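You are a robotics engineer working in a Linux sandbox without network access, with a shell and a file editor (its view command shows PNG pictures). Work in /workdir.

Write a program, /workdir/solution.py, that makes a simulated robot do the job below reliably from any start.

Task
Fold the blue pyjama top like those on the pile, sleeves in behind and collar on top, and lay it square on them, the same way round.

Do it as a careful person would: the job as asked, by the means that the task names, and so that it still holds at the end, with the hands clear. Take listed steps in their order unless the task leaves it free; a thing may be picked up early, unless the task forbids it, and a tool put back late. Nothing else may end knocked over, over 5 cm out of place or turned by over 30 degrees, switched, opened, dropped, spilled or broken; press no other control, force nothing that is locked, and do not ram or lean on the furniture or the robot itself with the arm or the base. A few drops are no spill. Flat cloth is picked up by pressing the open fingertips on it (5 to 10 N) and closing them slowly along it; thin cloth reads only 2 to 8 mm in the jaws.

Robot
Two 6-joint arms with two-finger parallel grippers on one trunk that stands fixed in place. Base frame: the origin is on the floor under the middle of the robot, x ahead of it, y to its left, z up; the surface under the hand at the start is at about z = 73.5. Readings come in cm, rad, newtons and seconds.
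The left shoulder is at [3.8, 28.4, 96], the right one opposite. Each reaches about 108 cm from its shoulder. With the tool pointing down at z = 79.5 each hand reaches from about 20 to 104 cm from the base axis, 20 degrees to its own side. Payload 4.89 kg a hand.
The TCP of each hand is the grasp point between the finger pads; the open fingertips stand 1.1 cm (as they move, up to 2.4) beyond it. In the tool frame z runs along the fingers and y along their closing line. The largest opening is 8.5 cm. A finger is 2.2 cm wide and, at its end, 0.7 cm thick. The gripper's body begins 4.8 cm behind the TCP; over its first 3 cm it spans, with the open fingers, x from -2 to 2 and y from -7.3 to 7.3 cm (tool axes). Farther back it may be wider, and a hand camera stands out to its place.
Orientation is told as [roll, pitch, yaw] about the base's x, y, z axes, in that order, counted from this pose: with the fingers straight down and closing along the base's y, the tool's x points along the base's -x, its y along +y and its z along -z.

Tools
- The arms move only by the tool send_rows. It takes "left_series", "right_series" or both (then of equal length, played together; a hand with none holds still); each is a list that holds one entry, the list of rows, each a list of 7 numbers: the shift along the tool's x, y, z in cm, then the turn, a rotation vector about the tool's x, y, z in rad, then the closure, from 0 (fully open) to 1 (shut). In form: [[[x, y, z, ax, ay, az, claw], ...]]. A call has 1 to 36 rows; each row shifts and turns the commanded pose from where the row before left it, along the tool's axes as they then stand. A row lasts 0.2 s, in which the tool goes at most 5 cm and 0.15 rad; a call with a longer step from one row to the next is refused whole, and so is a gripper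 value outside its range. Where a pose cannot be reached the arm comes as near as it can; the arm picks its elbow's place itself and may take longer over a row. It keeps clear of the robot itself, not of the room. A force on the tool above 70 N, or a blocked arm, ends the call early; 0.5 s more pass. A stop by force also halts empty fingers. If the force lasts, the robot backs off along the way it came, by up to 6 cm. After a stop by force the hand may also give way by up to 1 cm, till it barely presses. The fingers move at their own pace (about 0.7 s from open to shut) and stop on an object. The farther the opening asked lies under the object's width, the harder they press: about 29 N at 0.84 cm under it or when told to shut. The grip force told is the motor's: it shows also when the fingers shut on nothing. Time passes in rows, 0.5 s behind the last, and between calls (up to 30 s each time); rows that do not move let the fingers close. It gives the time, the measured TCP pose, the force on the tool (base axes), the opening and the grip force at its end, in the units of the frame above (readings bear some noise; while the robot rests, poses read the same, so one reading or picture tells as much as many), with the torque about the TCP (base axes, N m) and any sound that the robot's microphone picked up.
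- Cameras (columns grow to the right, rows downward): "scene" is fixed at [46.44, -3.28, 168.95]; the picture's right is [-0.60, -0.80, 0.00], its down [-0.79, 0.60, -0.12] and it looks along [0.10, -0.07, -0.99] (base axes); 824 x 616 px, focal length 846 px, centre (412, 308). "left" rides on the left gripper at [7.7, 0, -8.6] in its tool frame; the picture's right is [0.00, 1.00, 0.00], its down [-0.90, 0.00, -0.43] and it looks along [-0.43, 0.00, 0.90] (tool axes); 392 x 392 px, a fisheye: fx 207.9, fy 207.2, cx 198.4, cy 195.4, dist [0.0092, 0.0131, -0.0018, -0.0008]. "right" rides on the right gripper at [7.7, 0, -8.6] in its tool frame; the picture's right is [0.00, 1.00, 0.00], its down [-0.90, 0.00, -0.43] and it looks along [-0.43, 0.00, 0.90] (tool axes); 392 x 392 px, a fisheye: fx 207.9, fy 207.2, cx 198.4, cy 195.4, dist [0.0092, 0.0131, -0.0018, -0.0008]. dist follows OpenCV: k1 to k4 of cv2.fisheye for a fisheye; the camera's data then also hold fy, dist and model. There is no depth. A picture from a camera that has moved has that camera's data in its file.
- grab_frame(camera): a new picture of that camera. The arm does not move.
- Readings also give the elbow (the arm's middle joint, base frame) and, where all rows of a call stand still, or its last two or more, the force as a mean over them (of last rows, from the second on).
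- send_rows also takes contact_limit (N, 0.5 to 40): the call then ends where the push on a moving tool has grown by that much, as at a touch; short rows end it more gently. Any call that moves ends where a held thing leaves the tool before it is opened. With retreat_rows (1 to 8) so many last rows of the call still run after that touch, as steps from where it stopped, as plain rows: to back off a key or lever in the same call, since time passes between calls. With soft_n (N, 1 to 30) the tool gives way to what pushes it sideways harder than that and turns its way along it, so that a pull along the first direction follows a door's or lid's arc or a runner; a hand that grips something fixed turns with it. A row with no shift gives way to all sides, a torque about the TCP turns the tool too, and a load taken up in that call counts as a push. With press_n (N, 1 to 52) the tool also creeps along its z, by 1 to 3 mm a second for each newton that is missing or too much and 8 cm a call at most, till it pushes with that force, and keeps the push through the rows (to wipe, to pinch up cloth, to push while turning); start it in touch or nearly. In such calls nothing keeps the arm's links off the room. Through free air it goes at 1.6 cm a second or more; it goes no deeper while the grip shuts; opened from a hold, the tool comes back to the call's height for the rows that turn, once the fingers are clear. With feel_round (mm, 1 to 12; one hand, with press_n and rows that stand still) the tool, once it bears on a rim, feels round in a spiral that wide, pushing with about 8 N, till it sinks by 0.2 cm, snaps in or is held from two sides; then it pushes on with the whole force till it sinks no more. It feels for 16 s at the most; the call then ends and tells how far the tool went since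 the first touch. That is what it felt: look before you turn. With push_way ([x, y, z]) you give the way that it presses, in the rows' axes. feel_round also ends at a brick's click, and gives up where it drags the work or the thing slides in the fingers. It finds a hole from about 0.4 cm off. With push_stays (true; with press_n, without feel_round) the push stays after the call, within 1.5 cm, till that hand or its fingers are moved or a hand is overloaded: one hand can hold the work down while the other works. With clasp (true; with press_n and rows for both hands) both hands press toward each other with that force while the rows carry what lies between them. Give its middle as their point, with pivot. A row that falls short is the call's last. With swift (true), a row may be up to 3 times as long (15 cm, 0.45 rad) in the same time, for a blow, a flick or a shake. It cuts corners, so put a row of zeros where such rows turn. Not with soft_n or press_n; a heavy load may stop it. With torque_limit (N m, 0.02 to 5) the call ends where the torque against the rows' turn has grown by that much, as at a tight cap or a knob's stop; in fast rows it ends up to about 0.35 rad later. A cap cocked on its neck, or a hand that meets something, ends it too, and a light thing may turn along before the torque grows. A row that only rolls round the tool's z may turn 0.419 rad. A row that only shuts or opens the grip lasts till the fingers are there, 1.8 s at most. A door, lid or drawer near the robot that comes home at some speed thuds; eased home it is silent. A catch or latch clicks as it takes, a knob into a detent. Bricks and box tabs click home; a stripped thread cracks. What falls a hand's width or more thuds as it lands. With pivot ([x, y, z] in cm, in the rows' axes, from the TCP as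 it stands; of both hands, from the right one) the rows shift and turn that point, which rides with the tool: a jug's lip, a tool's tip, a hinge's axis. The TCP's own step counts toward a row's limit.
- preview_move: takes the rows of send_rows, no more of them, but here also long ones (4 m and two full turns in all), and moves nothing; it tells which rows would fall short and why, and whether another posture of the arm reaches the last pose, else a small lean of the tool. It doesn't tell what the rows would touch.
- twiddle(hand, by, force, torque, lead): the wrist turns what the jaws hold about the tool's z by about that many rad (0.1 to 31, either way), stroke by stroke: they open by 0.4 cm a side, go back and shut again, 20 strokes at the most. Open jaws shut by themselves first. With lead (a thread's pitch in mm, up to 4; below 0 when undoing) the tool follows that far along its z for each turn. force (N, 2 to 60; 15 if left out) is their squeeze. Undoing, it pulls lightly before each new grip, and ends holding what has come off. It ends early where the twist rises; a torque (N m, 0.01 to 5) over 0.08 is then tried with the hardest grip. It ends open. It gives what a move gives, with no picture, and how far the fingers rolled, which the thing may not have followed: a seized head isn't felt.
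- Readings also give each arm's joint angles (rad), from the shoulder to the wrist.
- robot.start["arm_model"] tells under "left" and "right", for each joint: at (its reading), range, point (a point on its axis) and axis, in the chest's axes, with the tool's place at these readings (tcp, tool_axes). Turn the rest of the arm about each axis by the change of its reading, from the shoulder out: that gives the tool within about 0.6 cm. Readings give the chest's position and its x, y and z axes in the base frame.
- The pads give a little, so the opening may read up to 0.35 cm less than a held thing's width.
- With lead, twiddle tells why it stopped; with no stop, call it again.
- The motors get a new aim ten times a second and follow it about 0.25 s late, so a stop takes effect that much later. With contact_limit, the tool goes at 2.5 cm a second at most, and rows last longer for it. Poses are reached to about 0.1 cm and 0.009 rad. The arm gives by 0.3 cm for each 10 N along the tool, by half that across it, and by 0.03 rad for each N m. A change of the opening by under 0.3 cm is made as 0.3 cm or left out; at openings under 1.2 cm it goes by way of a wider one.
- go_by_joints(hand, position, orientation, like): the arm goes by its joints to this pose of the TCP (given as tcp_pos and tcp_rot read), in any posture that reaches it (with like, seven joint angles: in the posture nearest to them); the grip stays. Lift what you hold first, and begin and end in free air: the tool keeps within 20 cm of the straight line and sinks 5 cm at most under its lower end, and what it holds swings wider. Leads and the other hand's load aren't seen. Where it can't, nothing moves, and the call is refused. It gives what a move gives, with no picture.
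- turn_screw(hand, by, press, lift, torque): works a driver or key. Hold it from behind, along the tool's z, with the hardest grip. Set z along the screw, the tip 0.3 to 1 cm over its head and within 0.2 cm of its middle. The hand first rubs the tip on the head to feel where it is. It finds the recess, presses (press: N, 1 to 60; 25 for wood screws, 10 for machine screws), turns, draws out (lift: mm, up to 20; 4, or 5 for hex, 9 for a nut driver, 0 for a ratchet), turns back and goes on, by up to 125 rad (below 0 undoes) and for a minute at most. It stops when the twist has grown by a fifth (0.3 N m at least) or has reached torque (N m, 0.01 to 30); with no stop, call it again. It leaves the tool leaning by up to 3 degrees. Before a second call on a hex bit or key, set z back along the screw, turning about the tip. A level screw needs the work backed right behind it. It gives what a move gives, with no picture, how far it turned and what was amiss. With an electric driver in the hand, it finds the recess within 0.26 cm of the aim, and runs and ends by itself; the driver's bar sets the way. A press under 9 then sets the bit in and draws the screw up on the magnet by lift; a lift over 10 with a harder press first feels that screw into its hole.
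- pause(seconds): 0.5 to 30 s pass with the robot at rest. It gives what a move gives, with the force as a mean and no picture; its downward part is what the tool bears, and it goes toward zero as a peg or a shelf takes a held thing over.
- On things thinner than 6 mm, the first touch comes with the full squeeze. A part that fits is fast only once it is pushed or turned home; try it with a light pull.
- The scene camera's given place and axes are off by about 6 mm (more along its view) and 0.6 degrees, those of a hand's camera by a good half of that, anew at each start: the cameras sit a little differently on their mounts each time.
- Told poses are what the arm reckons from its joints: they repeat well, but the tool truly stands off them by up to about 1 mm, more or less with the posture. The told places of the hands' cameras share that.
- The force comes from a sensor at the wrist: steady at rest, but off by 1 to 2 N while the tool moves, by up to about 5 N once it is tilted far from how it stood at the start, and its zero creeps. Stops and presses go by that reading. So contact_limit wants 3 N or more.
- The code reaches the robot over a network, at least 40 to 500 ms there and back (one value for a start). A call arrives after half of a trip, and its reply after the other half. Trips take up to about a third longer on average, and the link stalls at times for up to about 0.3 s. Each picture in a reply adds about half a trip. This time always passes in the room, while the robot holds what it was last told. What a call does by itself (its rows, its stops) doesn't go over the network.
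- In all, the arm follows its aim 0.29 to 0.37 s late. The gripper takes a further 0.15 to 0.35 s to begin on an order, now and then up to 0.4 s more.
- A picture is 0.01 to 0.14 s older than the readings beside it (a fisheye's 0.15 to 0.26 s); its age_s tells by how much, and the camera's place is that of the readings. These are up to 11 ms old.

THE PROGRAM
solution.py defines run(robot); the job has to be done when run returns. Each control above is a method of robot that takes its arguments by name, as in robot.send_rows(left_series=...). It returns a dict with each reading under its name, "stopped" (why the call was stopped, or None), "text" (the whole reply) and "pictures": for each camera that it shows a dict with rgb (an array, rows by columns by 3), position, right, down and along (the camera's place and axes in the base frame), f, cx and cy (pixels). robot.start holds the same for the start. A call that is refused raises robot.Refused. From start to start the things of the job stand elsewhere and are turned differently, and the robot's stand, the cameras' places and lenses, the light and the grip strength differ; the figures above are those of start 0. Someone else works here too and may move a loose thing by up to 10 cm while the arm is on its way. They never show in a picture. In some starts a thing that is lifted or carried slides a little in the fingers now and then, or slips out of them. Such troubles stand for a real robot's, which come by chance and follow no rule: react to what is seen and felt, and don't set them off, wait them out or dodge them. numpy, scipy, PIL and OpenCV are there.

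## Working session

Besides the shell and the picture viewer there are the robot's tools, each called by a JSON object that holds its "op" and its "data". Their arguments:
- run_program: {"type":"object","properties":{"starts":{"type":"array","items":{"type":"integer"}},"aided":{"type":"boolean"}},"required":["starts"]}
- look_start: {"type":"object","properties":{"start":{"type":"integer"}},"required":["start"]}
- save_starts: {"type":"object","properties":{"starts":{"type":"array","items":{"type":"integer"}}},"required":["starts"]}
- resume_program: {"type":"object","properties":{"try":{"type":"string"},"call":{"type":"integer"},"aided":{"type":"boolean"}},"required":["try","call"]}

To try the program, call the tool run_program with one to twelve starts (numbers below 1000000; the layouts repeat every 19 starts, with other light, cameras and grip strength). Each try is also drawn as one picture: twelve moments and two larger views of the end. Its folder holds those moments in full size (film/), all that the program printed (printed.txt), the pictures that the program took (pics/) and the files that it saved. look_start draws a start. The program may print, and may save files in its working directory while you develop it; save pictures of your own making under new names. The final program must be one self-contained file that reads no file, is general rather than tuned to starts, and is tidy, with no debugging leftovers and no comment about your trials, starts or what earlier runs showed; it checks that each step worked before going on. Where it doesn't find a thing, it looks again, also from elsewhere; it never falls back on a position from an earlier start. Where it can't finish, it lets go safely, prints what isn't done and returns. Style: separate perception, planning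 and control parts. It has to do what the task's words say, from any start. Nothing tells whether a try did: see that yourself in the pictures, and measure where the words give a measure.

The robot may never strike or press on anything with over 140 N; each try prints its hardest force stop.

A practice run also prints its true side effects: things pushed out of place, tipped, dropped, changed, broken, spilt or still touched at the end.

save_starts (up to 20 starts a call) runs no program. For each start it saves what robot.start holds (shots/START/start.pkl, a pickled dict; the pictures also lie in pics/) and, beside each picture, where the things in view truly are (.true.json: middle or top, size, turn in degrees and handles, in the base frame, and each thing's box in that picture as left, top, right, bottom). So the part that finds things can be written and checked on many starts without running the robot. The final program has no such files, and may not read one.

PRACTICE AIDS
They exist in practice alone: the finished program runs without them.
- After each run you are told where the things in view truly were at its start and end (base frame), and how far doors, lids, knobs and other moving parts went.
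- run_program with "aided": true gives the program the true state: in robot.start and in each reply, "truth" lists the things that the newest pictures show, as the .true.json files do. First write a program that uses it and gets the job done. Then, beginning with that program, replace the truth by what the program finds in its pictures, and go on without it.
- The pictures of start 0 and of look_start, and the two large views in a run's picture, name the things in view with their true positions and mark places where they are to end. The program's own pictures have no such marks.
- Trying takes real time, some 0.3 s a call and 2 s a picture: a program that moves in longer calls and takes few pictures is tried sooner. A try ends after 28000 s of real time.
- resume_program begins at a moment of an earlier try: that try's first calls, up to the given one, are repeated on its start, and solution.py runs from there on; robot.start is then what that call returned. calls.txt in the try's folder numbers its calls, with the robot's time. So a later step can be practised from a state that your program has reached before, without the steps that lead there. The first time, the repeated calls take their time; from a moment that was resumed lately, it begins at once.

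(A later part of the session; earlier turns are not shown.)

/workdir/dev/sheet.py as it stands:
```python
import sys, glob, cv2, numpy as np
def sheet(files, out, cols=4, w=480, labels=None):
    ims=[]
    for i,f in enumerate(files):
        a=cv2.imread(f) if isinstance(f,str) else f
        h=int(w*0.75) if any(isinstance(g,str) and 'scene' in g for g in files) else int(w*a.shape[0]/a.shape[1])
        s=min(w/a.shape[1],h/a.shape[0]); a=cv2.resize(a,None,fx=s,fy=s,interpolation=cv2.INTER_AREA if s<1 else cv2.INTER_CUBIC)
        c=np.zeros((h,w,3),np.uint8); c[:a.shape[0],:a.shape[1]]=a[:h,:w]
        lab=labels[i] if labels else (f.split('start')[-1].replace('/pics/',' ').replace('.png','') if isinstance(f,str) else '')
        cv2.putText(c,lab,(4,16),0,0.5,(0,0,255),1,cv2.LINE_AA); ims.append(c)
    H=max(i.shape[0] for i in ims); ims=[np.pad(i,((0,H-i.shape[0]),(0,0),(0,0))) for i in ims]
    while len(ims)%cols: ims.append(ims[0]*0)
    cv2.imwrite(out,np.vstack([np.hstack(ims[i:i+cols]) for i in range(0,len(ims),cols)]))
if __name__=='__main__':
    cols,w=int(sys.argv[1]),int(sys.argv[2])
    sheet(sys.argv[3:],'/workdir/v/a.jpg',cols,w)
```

```bash
cd /workdir/dev; cat e_job.py; echo ------; cat tail.py; echo -----; cat x_tow.py x_5.py; echo ----; cat t5.py; cat smoke.py
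```

```text
# --------------------------------------------------------------------------- the job

class Eyes:
    """Takes the hands' cameras to where they see the table, the pile and the top."""

    STANDS = (((50, 5), (50, -58)), ((62, 20), (52, -85)), ((62, -8), (36, -92)))

    def __init__(self, arms, room):
        self.arms, self.room = arms, room
        self.where = None

    def look(self, spot, height, z, yaw=0.0, hand="right"):
        self.arms.travel({hand: self.room.viewpoint(hand, spot, height, yaw)}, settle=2)
        return TopView(self.arms.picture(hand), z)

    def survey(self):
        """Finds the table with the things on it, the pile and the loose top."""
        cameras, places = [], []
        for stands in self.STANDS:
            self.arms.travel({hand: self.room.eased(hand, pose(xy, TABLE_Z + 48, gap=JAW))
                              for hand, xy in zip(HANDS, stands)}, settle=2)
            cameras += [self.arms.picture(hand) for hand in HANDS]
            try:
                self.room.furnish(Table(cameras))
            except Missed:
                continue
            for camera in cameras[-2:]:
                for shape in TopView(camera, TABLE_Z + 3).shapes(self.room.table.top(3.0)):
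                    if shape.whole and all(distance(shape.centre, other.centre) > 12 for other in places):
                        places.append(shape)
            if len(places) >= 2 and any(self._measure_pile(shape.centre)
                                        for shape in sorted(places, key=squareness, reverse=True)):
                break
        else:
            raise Trouble("the pile and the loose top were not both found")
        self.where = max(places, key=lambda shape: (distance(shape.centre, self.room.pile.centre) > 15, shape.area)).centre
        for polygon in self.room.table.things:
            spot = min(rim(polygon), key=lambda point: distance(point, self.where))
            hand = min(HANDS, key=lambda h: distance(self.room.arms[h].base[:2], spot))
            cameras.append(self.look(spot, 36, TABLE_Z, hand=hand).camera)
        self.room.furnish(Table(cameras))

    def _folded_top(self, spot, z, yaw=0.0, offset=0.0):
        view = self.look(spot + offset * direction(yaw), 31, z, yaw)
        shapes = [shape for shape in view.shapes() if looks_folded(shape) and distance(shape.centre, spot) < 15]
        return (view.camera, shapes[0]) if shapes else None

    def _measure_pile(self, spot):
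        """Looks at the pile from three sides, which also tells its height and how the camera sits."""
        z = TABLE_Z + 3.4
        for _ in range(2):
            first = self._folded_top(spot, z)
            if first is None:
                return False
            spot = first[1].centre
            views = [first] + [self._folded_top(spot, z, yaw, -6.0) for yaw in (1.3, -1.9)]
            if all(view and distance(view[1].centre, spot) < 2.0 for view in views):
                self.arms.mount["right"], z = triangulate(*zip(*views), z)
                break
        return self.check_pile(spot, z + 0.8)

    def check_pile(self, spot, top):
        """Measures where the pile lies now; tells whether it was found."""
        seen = self._folded_top(spot, top - 0.8)
        if seen:
            self.room.pile = Pile(seen[1], top)
            P = self.room.pile; print("PILE", P.centre, "%.1f" % np.degrees(heading(P.frame.up)), "%.1f x %.1f top %.1f" % (P.length, P.width, top), [(x["centre"], x.get("yaw")) for x in truth(self.arms.last_frame, "folded pyjama top")])  #DEV
        return seen is not None

    def top(self, height=40, z=TABLE_Z + 0.3):
        """The outline of the loose top, looked for where it was last and then all over the table."""
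        table, spot = self.room.table, self.where
        elsewhere = [np.array([table.near + 25, y]) for y in (-15, -50, 10, -80)]
        for attempt in range(7):
            view = self.look(spot, height + 2 * min(attempt, 3), z)
            shapes = [shape for shape in view.shapes(table.top(8.0) & ~self.room.pile.hidden(view)) if shape.area > 210]
            if shapes:
                shape = min(shapes, key=lambda s: distance(s.centre, spot))
                if shape.whole and distance(shape.centre, spot) < 12:
                    self.where = shape.centre
                    SEEN(self, view, shape)  #DEV
                    return shape
                spot = shape.centre
            elif elsewhere:
                spot = elsewhere.pop(0)
        raise Trouble("the loose top is not to be seen")


class Job:
    """Spreads the top face down, folds its sides in and its shoulders over, and draws it onto the pile."""

    def __init__(self, robot):
        self.room = Room(robot.start)
        self.arms = Arms(robot, self.room)
        self.eyes = Eyes(self.arms, self.room)
        self.site = None

    def take(self, shape, alternatives):
        """Pinches the cloth for the first list of strokes that the arms can do, and returns the hands' paths."""
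        for strokes in alternatives:
            plan = self.room.assign(strokes)
            if plan:
                break
        else:
            raise Trouble("the arms cannot reach the cloth where they would have to")
        MARK(self.eyes, plan)  #DEV
        self.arms.hover(plan)
        hand = max(plan)
        if has_moved(shape, TopView(self.arms.picture(hand), shape.z, jaws_open=False), plan[hand][0].spot):
            raise Missed("the top has been moved")
        self.arms.pinch(plan)
        return {hand: poses[1:] for hand, (_, poses) in plan.items()}

    def move(self, paths, opening=1.8):
        """Carries the pinched cloth along the paths and lets go; tells whether the hands held it to the end."""
        self.arms.carry(paths)
        held = self.arms.holds(paths)
        self.arms.release(paths, opening)
        return held

    def stretch_out(self, shape):
        """Hangs the heap up by its two outermost corners, draws it taut and lays it down away from the robot."""
        pairs = [loose_grips(shape, pair, self.site) for pair in outermost_pairs(shape)[:3]]
        first, last = CUFF_WAY
        paths = self.take(shape, (laying(grips, self.site, first + shift, last + shift, 35, CUFF_DROP, squared=True)
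                                  for grips in pairs for shift in (0, 5, -5)))
        self.arms.carry({hand: path[:3] for hand, path in paths.items()}, step=4.8)
        shifts = self.arms.stretch()
        self.move({hand: [changed(p, xy=p[:2] + shifts[hand]) for p in path[3:]] for hand, path in paths.items()})
        self.eyes.where = self.site.at(20.0)

    def lay_by_hem(self, shape, hem):
        """Lifts the top by its hem and lays it down toward the robot; returns the way that its collar then points."""
        grips, up = hem_grips(hem), hem[0].up
        if len(shape.marks) >= 3:
            grips, up = grips[::-1], -up
        turn = wrap(heading(self.site.up) - heading(up))
        frame = self.site if abs(turn) < 1.7 else self.site.turned(np.sign(turn) * 1.55 - turn, 22.0)
        first, drop = HEM_WAY
        self.move(self.take(shape, (laying(grips, frame, first - less, 1.9, 26.5, drop - less) for less in (0, 4, 8))))
        self.eyes.where = frame.at(21.0)
        return frame.up

    def lies_ready(self, top):
        hanging = excess(self.room.table.near + 1.0 - top.frame.origin[0]) * 3
        print("FLAT", top.frame.origin, "%.2f" % heading(top.frame.up), "L %.1f w %.1f flat %.3f marks %d" % (top.length, top.width, top.flatness(), len(top.shape.marks)), top.shape.sleeve_tip(top.frame, 1), top.shape.sleeve_tip(top.frame, -1))  #DEV
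        return (not top.shape.marks and top.flatness() > 0.85 and top.length > TOP_LENGTH - 1.8 - hanging
                and top.frame.up @ self.site.up > 0.97 and distance(top.frame.origin, self.site.origin) < 6)

    def spread(self):
        """Lays the top flat and face down in the site, and returns its measures."""
        expected = None
        for _ in range(SPREAD_TRIES):
            shape = self.eyes.top()
            hem = find_hem(shape, expected)
            try:
                if hem is None:
                    self.stretch_out(shape)
                    expected = self.site.up
                    continue
                top = Garment(shape, hem[0].up, 22.0)
                if self.lies_ready(top):
                    return top
                expected = self.lay_by_hem(shape, hem)
            except Missed as reason:
                print("MISSED", reason)  #DEV
                continue
        raise Trouble("the top could not be spread flat")

    def fold_side(self, frame, shape, side):
        """Turns one side with its sleeve in, and returns the top's frame and outline after that."""
        width = self.room.pile.width + 1.0
        for attempt in range(4):
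            hem_station = max(3.0, self.room.table.near + 3.5 - frame.origin[0])
            stations = [station for station in (hem_station, shape.sleeve_tip(frame, side)[0] + 0.3)
                        if side * frame.of(shape.edge(frame.at(station), side * frame.across))[1] > width / 2 + 3.0]
            if not stations:
                return frame, shape
            try:
                self.move(self.take(shape, [side_fold(shape, frame, side, width, stations)]))
            except Missed as reason:
                print("MISSED", reason)  #DEV
            before, shape = shape, self.eyes.top()
            frame = followed(frame, before, shape, -side)
            print("SIDE", side, extents(frame.of(shape.points), np.arange(3, 40, 4), 0)[:, (side + 1) // 2])  #DEV
        raise Spoilt("a side does not stay folded in")

    def fold_over(self, shape, up):
        """Brings the shoulders over the hem, and returns the packet."""
        strip = Garment(shape, up, 34.0)
        print("STRIP", strip.frame.origin, "%.2f L %.1f w %.1f" % (heading(strip.frame.up), strip.length, strip.width))  #DEV
        behind = strip.frame.at(strip.length - TOP_LENGTH)[0] - self.room.table.near
        lift = LIFT if LIFT is not None else (0.0 if behind > 4 else 9.0 if behind > 1 else 12.0)
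        self.move(self.take(shape, [collar_fold(strip, self.room.pile.length + 1.0, lift)]))
        self.eyes.where = strip.frame.at(10.0)
        return -strip.frame.up

    def stack(self, up):
        self.eyes.check_pile(self.room.pile.centre, self.room.pile.top)
        shape = self.eyes.top(30, TABLE_Z + 1.5)
        packet, pile = Garment(shape, up, 16.0), self.room.pile
        print("PACKET", packet.frame.origin, "%.2f L %.1f w %.1f" % (heading(packet.frame.up), packet.length, packet.width), "marks", packet.frame.of(shape.mark_places()).mean(0))  #DEV
        goal = Frame(pile.frame.at(-(pile.length + 1.0) / 2), pile.frame.up)
        self.move(self.take(shape, ([stroke] for stroke in Tow(packet, goal, self.room).strokes())), opening=2.4)
        FINAL(self)  #DEV

    def run(self):
        self.eyes.survey()
        self.site = choose_site(self.room)
        T = self.room.table; print("SITE", self.site.origin, heading(self.site.up), "table", np.array([T.near, T.far, T.left]), T.things)  #DEV
        top = self.spread()
        frame, shape = top.frame, top.shape
        for side in (-1, 1):
            frame, shape = self.fold_side(frame, shape, side)
        self.stack(self.fold_over(shape, frame.up))


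def run(robot):
    job = Job(robot)
    try:
        job.run()
    except (Trouble, robot.Refused) as reason:
        print("Not done: %s." % reason)
        job.arms.let_go()


CUFF_WAY, CUFF_DROP, HEM_WAY, LIFT, SPREAD_TRIES = (2, 35), 33, (42, 40), None, 4
------
def EXPERIMENT(job, robot, shape, packet, pile, goal):
    A = job.arms
    tow = Tow(packet, goal, job.room); frame = packet.frame
    grip = Grip(frame.at(*tow.corner), frame.up + frame.across, opening=4.5, height=0.3)
    first = unit(frame.at(*tow.lever) - frame.origin); last = unit(goal.at(*tow.lever) - goal.origin)
    turn = wrap(heading(last) - heading(first) + 2) - 2
    end = goal.at(*(tow.corner + (0.4, 0.9))); top = pile.top + TIP
    s = grip.held
    way = [(s - 3 * first, TOUCH_Z + 10, 0, 0.3 * first), (s - 10 * first, TOUCH_Z + 20, 0, UPRIGHT), (s - 16 * first, TOUCH_Z + 32, 0, UPRIGHT),
           ((s - 16 * first + end - 27 * last) / 2, TOUCH_Z + 33, turn / 2, UPRIGHT), (end - 27 * last, TOUCH_Z + 33, turn, UPRIGHT), (end - 25 * last, top + 24, turn, UPRIGHT),
           (end - 20 * last, top + 17, turn, 0.2 * last), (end - 14 * last, top + 11, turn, 0.4 * last), (end - 7 * last, top + 6, turn, 0.6 * last), (end, top + 1.2, turn, 0.6 * last)]
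    paths = job.take(shape, [[Stroke(grip, way)]])
    spy = pose((44, -22), TABLE_Z + 16, -1.25, 0.72 * direction(1.9), JAW)
    A.carry({"right": paths["right"][:4]})
    PEEK(job, robot, paths["right"][4:], spy, 30)
    A.release(paths, 2.4)
    FINAL(job, "end1")
    for along, across in ((-9, -6.5), (-9, 6.5), (-9, 0)):
        p = pose(pile.frame.at(along, across), top + 6, 1.57)
        A.travel({"right": p}); A.follow({"right": [changed(p, z=top + 1.5)]})
        A._send({"right": np.array([A.aim["right"]] * 4)}, press_n=9.0)
        A.follow({"right": [p]})
-----

# ---- tow experiment (resume)
def BOOT(robot, src, table, things):
    import types
    st0 = pickle.load(open(f"/workdir/shots/{START % 19}/start.pkl", "rb")) if False else ARM0
    st = dict(robot.start); st["arm_model"] = st0["arm_model"]; st["chest position"] = st0["chest position"]
    for k, v in st0.items(): st.setdefault(k, v)
    R = types.SimpleNamespace(start=st, send_rows=robot.send_rows, grab_frame=robot.grab_frame, Refused=robot.Refused)
    job = Job(R)
    T = Table.__new__(Table); T.near, T.far, T.left = table; T.right = -120; T.things = [np.array(things, float)]
    job.room.furnish(T)
    return job
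def PT(fr):
    return [(x["centre"][:2], x.get("yaw")) for x in truth(fr, "folded pyjama top")]
def run(robot):
    job = BOOT(robot, None, *TABLE)
    A, room, E = job.arms, job.room, job.eyes
    A.mount = MOUNT
    E.check_pile(np.array(PILE), 77.7); E.where = np.array(WHERE)
    shape = E.top(30, TABLE_Z + 1.5)
    packet, pile = Garment(shape, np.array([-1.0, 0]), 16.0), room.pile
    goal = Frame(pile.frame.at(-(pile.length + 1.0) / 2), pile.frame.up)
    EXPERIMENT(job, robot, shape, packet, pile, goal)
    FINAL(job)
def PEEK(job, robot, path, spy, first):
    A, room = job.arms, job.room
    for i, p in enumerate(path):
        moves = {"right": [changed(p, gap=0.0)]}
        near = distance(p[:2], room.pile.centre) < first
        A.follow(moves, 4.0)
        if near:
            for back in (0, 8, 16, 24):
                q = changed(spy, xy=spy[:2] + (0, back))
                if distance(A.aim["left"][:3], q[:3]) < 1: break
                if room.margin({"left": [A.aim["left"], q], "right": [A.aim["right"]] * 2}) > 0:
                    A.follow({"left": [q]}, settle=1); break
            fr = robot.grab_frame(camera="left"); cv2.imwrite(f"k{i}.png", np.asarray(fr["pictures"]["left"]["rgb"])[..., ::-1])
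            t = PT(fr) or PT(robot.grab_frame(camera="right"))
            print("PEEK", i, room.pile.frame.of(p[:2]), "z %.1f" % p[2], t)

ARM0={'stopped': None, 'time': 0.0, 'left_tcp_pos': [54.32, 14.05, 111.06], 'left_tcp_rot': [-0.002, 0.0, 0.0], 'left_force': [0.0, 0.0, 0.0], 'left_torque': [0.0, 0.0, 0.0], 'left_finger_gap': 8.53, 'left_gripper_force': 0.0, 'left_joint angles': [0.281, 0.119, 0.0, 1.527, 1.648, 1.569, 0.281], 'left_elbow': [10.69, 39.89, 138.19], 'right_tcp_pos': [47.69, -41.18, 108.2], 'right_tcp_rot': [0.0, 0.0, 0.0], 'right_force': [0.0, 0.0, 0.0], 'right_torque': [0.0, 0.0, 0.0], 'right_finger_gap': 8.53, 'right_gripper_force': 0.0, 'right_joint angles': [-0.307, -0.223, 0.0, 1.923, 1.7, 1.571, -0.307], 'right_elbow': [-2.7, -38.49, 137.39], 'chest position': [-0.02, -0.01, 96.01], 'chest axes': [[1.0, 0.0, 0.0], [0.0, 1.0, 0.0], [0.0, 0.0, 1.0]], 'arm_model': {'left': {'at': [0.28152, 0.11938, 0.0, 1.52664, 1.64742, 1.56923, 0.28135], 'range': [[-2.96706, 2.96706], [-1.65806, 1.95477], [0.0, 0.0], [0.03491, 2.86234], [-1.15192, 4.76475], [-2.96706, 2.96706], [-3.05433, 3.05433]], 'point': [[6.0, 42.0, 0.0], [2.17, 28.74, 0.0], [2.17, 28.74, 0.0], [10.67, 39.92, 42.2], [48.22, 29.06, 39.25], [44.69, 16.86, 39.25], [54.31, 14.06, 29.26]], 'axis': [[0.0, 0.0, -1.0], [0.2778, 0.9606, 0.0], [0.0, 0.0, 0.0], [0.2778, 0.9606, 0.0], [-0.2778, -0.9606, 0.0], [0.9606, -0.2778, 0.0013], [-0.0009, 0.0019, 1.0]], 'slides': [False, False, False, False, False, False, False], 'tcp': [54.32, 14.04, 15.06], 'tool_axes': [[-1.0, 0.0002, -0.0009], [0.0002, 1.0, -0.0019], [0.0009, -0.0019, -1.0]]}, 'right': {'at': [-0.3077, -0.22288, 0.0, 1.92283, 1.6996, 1.57097, -0.30718], 'range': [[-2.96706, 2.96706], [-1.65806, 1.95477], [0.0, 0.0], [0.03491, 2.86234], [-1.15192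, 4.76475], [-2.96706, 2.96706], [-3.05433, 3.05433]], 'point': [[6.0, -42.0, 0.0], [10.18, -28.85, 0.0], [10.18, -28.85, 0.0], [-2.74, -38.49, 41.45], [34.31, -50.26, 36.4], [38.16, -38.16, 36.4], [47.68, -41.19, 26.4]], 'axis': [[0.0, 0.0, 1.0], [0.3029, 0.953, 0.0], [0.0, 0.0, 0.0], [0.3029, 0.953, 0.0], [-0.3029, -0.953, 0.0], [-0.953, 0.3029, 0.0003], [-0.0004, 0.0, -1.0]], 'slides': [False, False, False, False, False, False, False], 'tcp': [47.68, -41.19, 12.19], 'tool_axes': [[-1.0, 0.0006, 0.0004], [0.0006, 1.0, 0.0], [-0.0004, 0.0, -1.0]]}}}
MOUNT={'left':None,'right':np.array([0.050450289536817204, 0.08139491667782695, 0.037694471981098085, -0.0004911599867603545, 0.0005617516464822198, 0.0008530971564757659])}
TABLE=((33.6,102.6,27.6),[[75,-8],[100.4,-8],[100.4,25.4],[75,25.4]])
PILE=(52.7,-62.1)
WHERE=(44,-19)
----
exec(open('a_geom.py').read()); exec(open('b_see.py').read()); exec(open('c_plan.py').read().replace('print(','LASTP('))
from ld import *
import pickle,time,sys,types
from multiprocessing import Pool
np.set_printoptions(precision=1,suppress=True,linewidth=200)
last=[None]
def LASTP(x):
    if x.startswith('PLAN'): last[0]=x.split()[-1]
class V: seen=np.ones(GRID_SHAPE,bool); blue=seen; light=np.ones(GRID_SHAPE)
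def mk(poly): return Shape(filled(poly),V)
def setup(s):
    st=pickle.load(open(f'/workdir/shots/{s}/start.pkl','rb')); room=Room(st); sv=survey(s)
    room.furnish(Table([Camera(sv[k]) for k in 'LR']))
    th=sv_truth(s)
    c,a=th
    F=Frame(c,direction(a)); pl=types.SimpleNamespace(top=77.7,centre=np.array(c),frame=F,length=21.8,width=18,plan=Frame(F.at(-10.9),F.up).rectangle(21.8,18)); pl.block=Block(pl.plan,76.2); room.pile=pl
    return room
P={0:(72,-54,10),1:(46,-69,-9),2:(49,-60,23),3:(51,-61,2),4:(47,-80,30),5:(53,-62,3),6:(40,-67,2),7:(54,-79,6),8:(58,-72,-30),9:(56,-63,-18),10:(41,-54,-27),11:(63,-69,1),12:(57,-54,16),13:(50,-65,-4),14:(42,-55,21),15:(65,-72,-15),16:(53,-64,-14),17:(55,-51,-2),18:(70,-94,8)}
def sv_truth(s): return P[s][:2],np.radians(P[s][2])
def go(s):
    room=setup(s); t0=time.time(); site=choose_site(room); T=room.table
    out=f'{s:2d} n{T.near:.0f} l{T.left:.0f} site back {site.origin[0]-T.near:.0f} y {site.origin[1]:.0f} a {heading(site.up):.1f} {time.time()-t0:.1f}s'
    def tr(name,strokes):
        p=room.assign(strokes); return f' {name}:{last[0]}'
    t=json.load(open(f'/workdir/shots/{s}/pics/000_scene.true.json'))['things']; t=[x for x in t if x['name']=='blue pyjama top']
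    if t:
        t=t[0]; cl, cr = np.array(t["own_corners"][2][:2]), np.array(t["own_corners"][3][:2]); G = Frame(cl, direction(heading(cl - cr) - 0.64))
        sh=types.SimpleNamespace(centre=np.array(t['centre'][:2]))
        g=loose_grips(sh,[(0,G.at(-1.3,1.1),direction(heading(G.up)-0.26),0),(0,G.at(-12.4,-13.3),direction(heading(G.up)-0.85),0)],site)
        out+=tr('cuffA',laying(g,site,2,35,40,33,True))+tr('cuffT',laying(g,site,40,7,40,33,True))
    hem=(site,site.at(4,15.3),site.at(4,-15.3))
    out+=tr('hem40',laying(hem_grips(hem),site,42,1.9,26.5,40))+tr('hem33',laying(hem_grips(hem),site,35,1.9,26.5,33))
    flat=mk(site.at(*PATTERN.T))
    for sd in(-1,1): out+=tr('side',side_fold(flat,site,sd,18.4,(4,32.5)))
    strip=Garment(mk(site.at(*np.clip(PATTERN,(-99,-9.2),(99,9.2)).T)),site.up,34)
    lift=9 if site.origin[0]-T.near<3 else 0
    out+=tr('collar',collar_fold(strip,22.3,lift))
    pk=Garment(mk(Frame(site.at(17+lift/3),-site.up).rectangle(22.3,18.4)),-site.up,16)
    tow=Tow(pk,Frame(room.pile.frame.at(-11.15),room.pile.frame.up),room); t0=time.time()
    stroke=next(tow.strokes()); out+=tr('tow',[stroke])+f' {time.time()-t0:.1f}s'
    leads=(6,11,17,24,32,42); sh=min(itertools.product(leads,leads,(3,8,14,21)),key=lambda k:tow._cost(*tow._track(*k))); pl,hd=tow._track(*sh)
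    out+=f' {sh} c{tow._cost(pl,hd):.1f} skew {np.arcsin(np.clip(np.abs(np.diff(hd))*tow.bar,0,1)).max():.2f}'
    im=np.full((500,700,3),255,np.uint8); px=lambda q:np.round(np.stack([(45-np.atleast_2d(q)[:,1])*4.4,(120-np.atleast_2d(q)[:,0])*4.4],1)).astype(np.int32)
    for poly,c in [(np.array([(T.near,T.left),(T.far,T.left),(T.far,-120),(T.near,-120)]),(0,0,0))]+[(b,(0,0,255)) for b in T.things]+[(room.pile.plan,(0,0,255)),(site.at(*PATTERN.T),(255,100,0))]:
        cv2.polylines(im,[px(poly)],True,c,2)
    cv2.polylines(im,[px(pl)],False,(0,150,0),2)
    for i in list(range(0,len(pl),12))+[-1]:
        up=direction(hd[i]-heading(tow.lever)); F=Frame(pl[i],up); F=Frame(F.at(*-tow.corner),up); cv2.polylines(im,[px(F.rectangle(22.3,18.4))],True,(200,0,200),1)
    return out,im
if __name__=='__main__':
    from sheet import sheet
    r=Pool(8).map(go,range(19))
    for o,_ in r: print(o)
    sheet([i for _,i in r],'/workdir/v/a.jpg',4,450,[str(i) for i in range(19)])
import os,sys,pickle,time
sys.path.insert(0,'/workdir/dev')
from ld import *
from fake import Fake
os.makedirs('/tmp/sm_start70',exist_ok=True); os.chdir('/tmp/sm_start70'); open('log.txt','w')
G={}; exec(open('/workdir/solution.py').read(),G)
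sv=survey(13); c=lambda k:pickle.load(open(f'/workdir/runs/011_start70/cam_{k}.pkl','rb'))
seq=[sv[k] for k in ('L','R','P0','P1','P2','P0','H','H2')]+[None,c(1),None,c(3),None,c(4),None,c(5),None,sv['P0'],c(7),None,c(8)]
R=Fake(13); prev=[None]
def grab(camera):
    d=seq.pop(0) or prev[0]; prev[0]=d; return dict(pictures={camera:d})
R.grab_frame=grab
t=time.time(); G['run'](R); print(time.time()-t,len(seq))
```

```bash
cd /workdir; ls runs | tr '\n' ' '; cat dev/rows.py; grep -v "^  mv" runs/014_start5/log.txt | cut -c1-420 | head -60
```

```text
002_start13 003_start13 003_start2 003_start3 003_start9 004_start11 004_start12 004_start13 004_start14 004_start2 004_start3 004_start5 004_start9 005_start10 005_start13 005_start14 005_start17 005_start2 005_start6 006_start0 006_start12 007_start13 008_start6 009_start1 009_start11 009_start13 009_start16 009_start2 009_start3 009_start5 009_start9 010_start1 010_start13 010_start16 010_start2 010_start21 010_start22 010_start3 010_start32 010_start5 010_start51 010_start70 010_start9 011_start13 011_start16 011_start2 011_start21 011_start22 011_start24 011_start3 011_start32 011_start5 011_start51 011_start70 011_start9 012_start0 012_start1 012_start2 012_start3 012_start4 012_start5 012_start6 012_start7 012_start8 012_start9 013_start10 013_start11 013_start12 013_start13 013_start14 013_start15 013_start16 013_start17 013_start18 014_start0 014_start1 014_start10 014_start11 014_start13 014_start15 014_start18 014_start2 014_start4 014_start5 014_start6 014_start7 015_start5 016_start5 017_start10 017_start13 017_start6 017_start7 018_start5 # rows.py RUN "starts" "tags" W [crop]
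import sys,cv2,numpy as np,os
from sheet import sheet
run,starts,tags,w=sys.argv[1],sys.argv[2].split(),sys.argv[3].split(),int(sys.argv[4])
crop=int(sys.argv[5]) if len(sys.argv)>5 else 0
cols=int(sys.argv[6]) if len(sys.argv)>6 else len(tags)
ims,labs=[],[]
for s in starts:
    for t in tags:
        t,_,c=t.partition(':'); c=int(c) if c else crop
        f=f'/workdir/runs/{run}_start{s}/'+(t if t[0]=='k' else 'o_'+t)+'.png'
        a=cv2.imread(f) if os.path.exists(f) else np.zeros((640,640,3),np.uint8)
        if c: a=a[c:-c,c:-c]
        a=np.clip((a/255.0)**0.8*275,0,255).astype(np.uint8)
        ims.append(a); labs.append(f'{s}/{t}')
sheet(ims,'/workdir/v/'+(sys.argv[7] if len(sys.argv)>7 else 'a')+'.jpg',cols,w,labs)
PILE [ 52.66 -62.11] 2.5 21.1 x 17.2 top 77.6 [([53.1, -62.0, 76.6], -87.0), ([53.0, -61.6, 74.5], -90.0)]
SITE [ 34.6 -20. ] 0.0 table [ 33.6 102.6  27.6] [array([[ 75. ,  -8. ],
       [100.4,  -8. ],
       [100.4,  25.4],
       [ 75. ,  25.4]])]
VIEW 1 area 253 [ 54.48 -13.62] [{'own_corners': [[53.8, -18.2, 73.8], [55.9, -14.6, 73.6], [63.3, -11.9, 73.6], [44.6, -11.9, 73.6]], 'neck': [55.4, -8.2, 74.2], 'top_z': 85.2, 'lies_open': 0.21, 'corners': [[54.3, -22.7, 73.7], [66.4, -11.8, 74.6], [53.6, -2.3, 73.6], [43.4, -13.8, 73.7]]}]
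PLAN twists 1 cost 0.20
VIEW 2 area 856 [ 58.3  -17.46] [{'own_corners': [[43.9, -31.0, 73.7], [47.2, -3.9, 73.7], [69.3, 1.3, 74.1], [68.2, -39.8, 74.3]], 'neck': [59.6, -16.4, 74.1], 'top_z': 77.1, 'lies_open': 0.61, 'corners': [[70.6, -40.1, 74.3], [70.8, 3.8, 73.9], [45.7, -3.4, 74.8], [43.9, -31.2, 74.7]]}]
FLAT [ 44.11 -16.6 ] -0.01 L 27.7 w 30.5 flat 0.502 marks 1 [26.67 19.9 ] [ 25.56 -23.52]
PLAN twists 1 cost 0.73
VIEW 3 area 1337 [ 54.85 -18.65] [{'own_corners': [[34.3, -34.1, 73.7], [35.7, -5.8, 74.6], [64.1, -0.6, 73.8], [64.5, -32.6, 73.6]], 'neck': [76.1, -18.4, 73.7], 'top_z': 76.7, 'lies_open': 0.9, 'corners': [[70.3, -35.8, 74.1], [70.7, -1.7, 75.0], [35.9, -3.9, 75.1], [34.0, -33.9, 74.6]]}]
FLAT [ 34.   -19.05] 0.02 L 42.5 w 31.2 flat 0.932 marks 0 [32.   19.61] [ 34.25 -18.04]
PLAN twists 1 cost 0.13
VIEW 4 area 1021 [ 54.54 -14.69] [{'own_corners': [[34.2, -21.6, 75.2], [35.8, -5.8, 74.6], [64.1, -0.6, 73.8], [65.8, -23.5, 74.4]], 'neck': [76.1, -18.2, 73.7], 'top_z': 76.7, 'lies_open': 0.7, 'corners': [[33.5, -26.6, 74.4], [75.4, -25.8, 73.8], [70.7, -1.7, 75.0], [36.0, -3.9, 75.2]]}]
SIDE -1 [-7.68 -8.   -8.31 -8.42 -8.33 -8.25 -7.96 -8.07 -8.18 -8.09]
PLAN twists 1 cost 0.13
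VIEW 5 area 719 [ 54.44 -19.25] [{'own_corners': [[34.2, -22.3, 75.2], [35.0, -15.7, 74.8], [64.1, -18.3, 75.3], [65.8, -25.6, 74.5]], 'neck': [76.0, -19.2, 73.7], 'top_z': 77.9, 'lies_open': 0.5, 'corners': [[33.1, -26.7, 74.7], [74.6, -27.7, 74.0], [75.4, -10.4, 74.3], [34.3, -11.4, 74.8]]}]
SIDE 1 [8.02 8.34 8.46 8.39 8.51 8.64 8.56 8.48 8.61 8.13]
STRIP [ 33.   -19.56] 0.02 L 43.3 w 16.8
PLAN twists 1 cost 0.81
PILE [ 52.64 -62.11] 2.5 21.2 x 17.2 top 77.6 [([53.1, -62.0, 76.6], -87.0), ([53.0, -61.6, 74.5], -90.0)]
VIEW 6 area 377 [ 43.39 -19.27] [{'own_corners': [[35.4, -22.4, 74.9], [36.1, -16.5, 74.5], [43.9, -18.1, 75.5], [51.0, -28.9, 74.9]], 'neck': [33.0, -19.7, 73.8], 'top_z': 77.4, 'lies_open': 0.27, 'corners': [[34.9, -27.4, 74.0], [54.4, -26.7, 75.3], [53.0, -9.3, 75.3], [32.6, -11.2, 75.9]]}]
PACKET [ 53.62 -18.88] -3.08 L 21.4 w 18.5 marks [ 8.84 -1.61]
TOW cost 3.31 n 89
PLAN twists 1 cost 0.30
END [-16.27 -12.09] [8.71 8.22] marks [-4.8  -2.91] [{'own_corners': [[59.8, -60.4, 78.1], [59.3, -65.3, 78.4], [50.8, -63.6, 79.0], [45.0, -54.1, 75.8]], 'neck': [60.5, -63.3, 77.1], 'top_z': 81.7, 'lies_open': 0.26, 'corners': [[41.9, -71.2, 79.2], [61.6, -71.6, 78.6], [60.3, -54.2, 75.1], [41.1, -55.9, 78.5]]}] [([46.9, -66.1, 76.6], -90.0), ([49.6, -64.1, 74.5], -93.0)]
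```

```bash
cd /workdir/dev; python3 rows.py 014 "5 13 0 6 7" "1 2 3 4 5 6 7 end" 240
```

```text
(no output)
```

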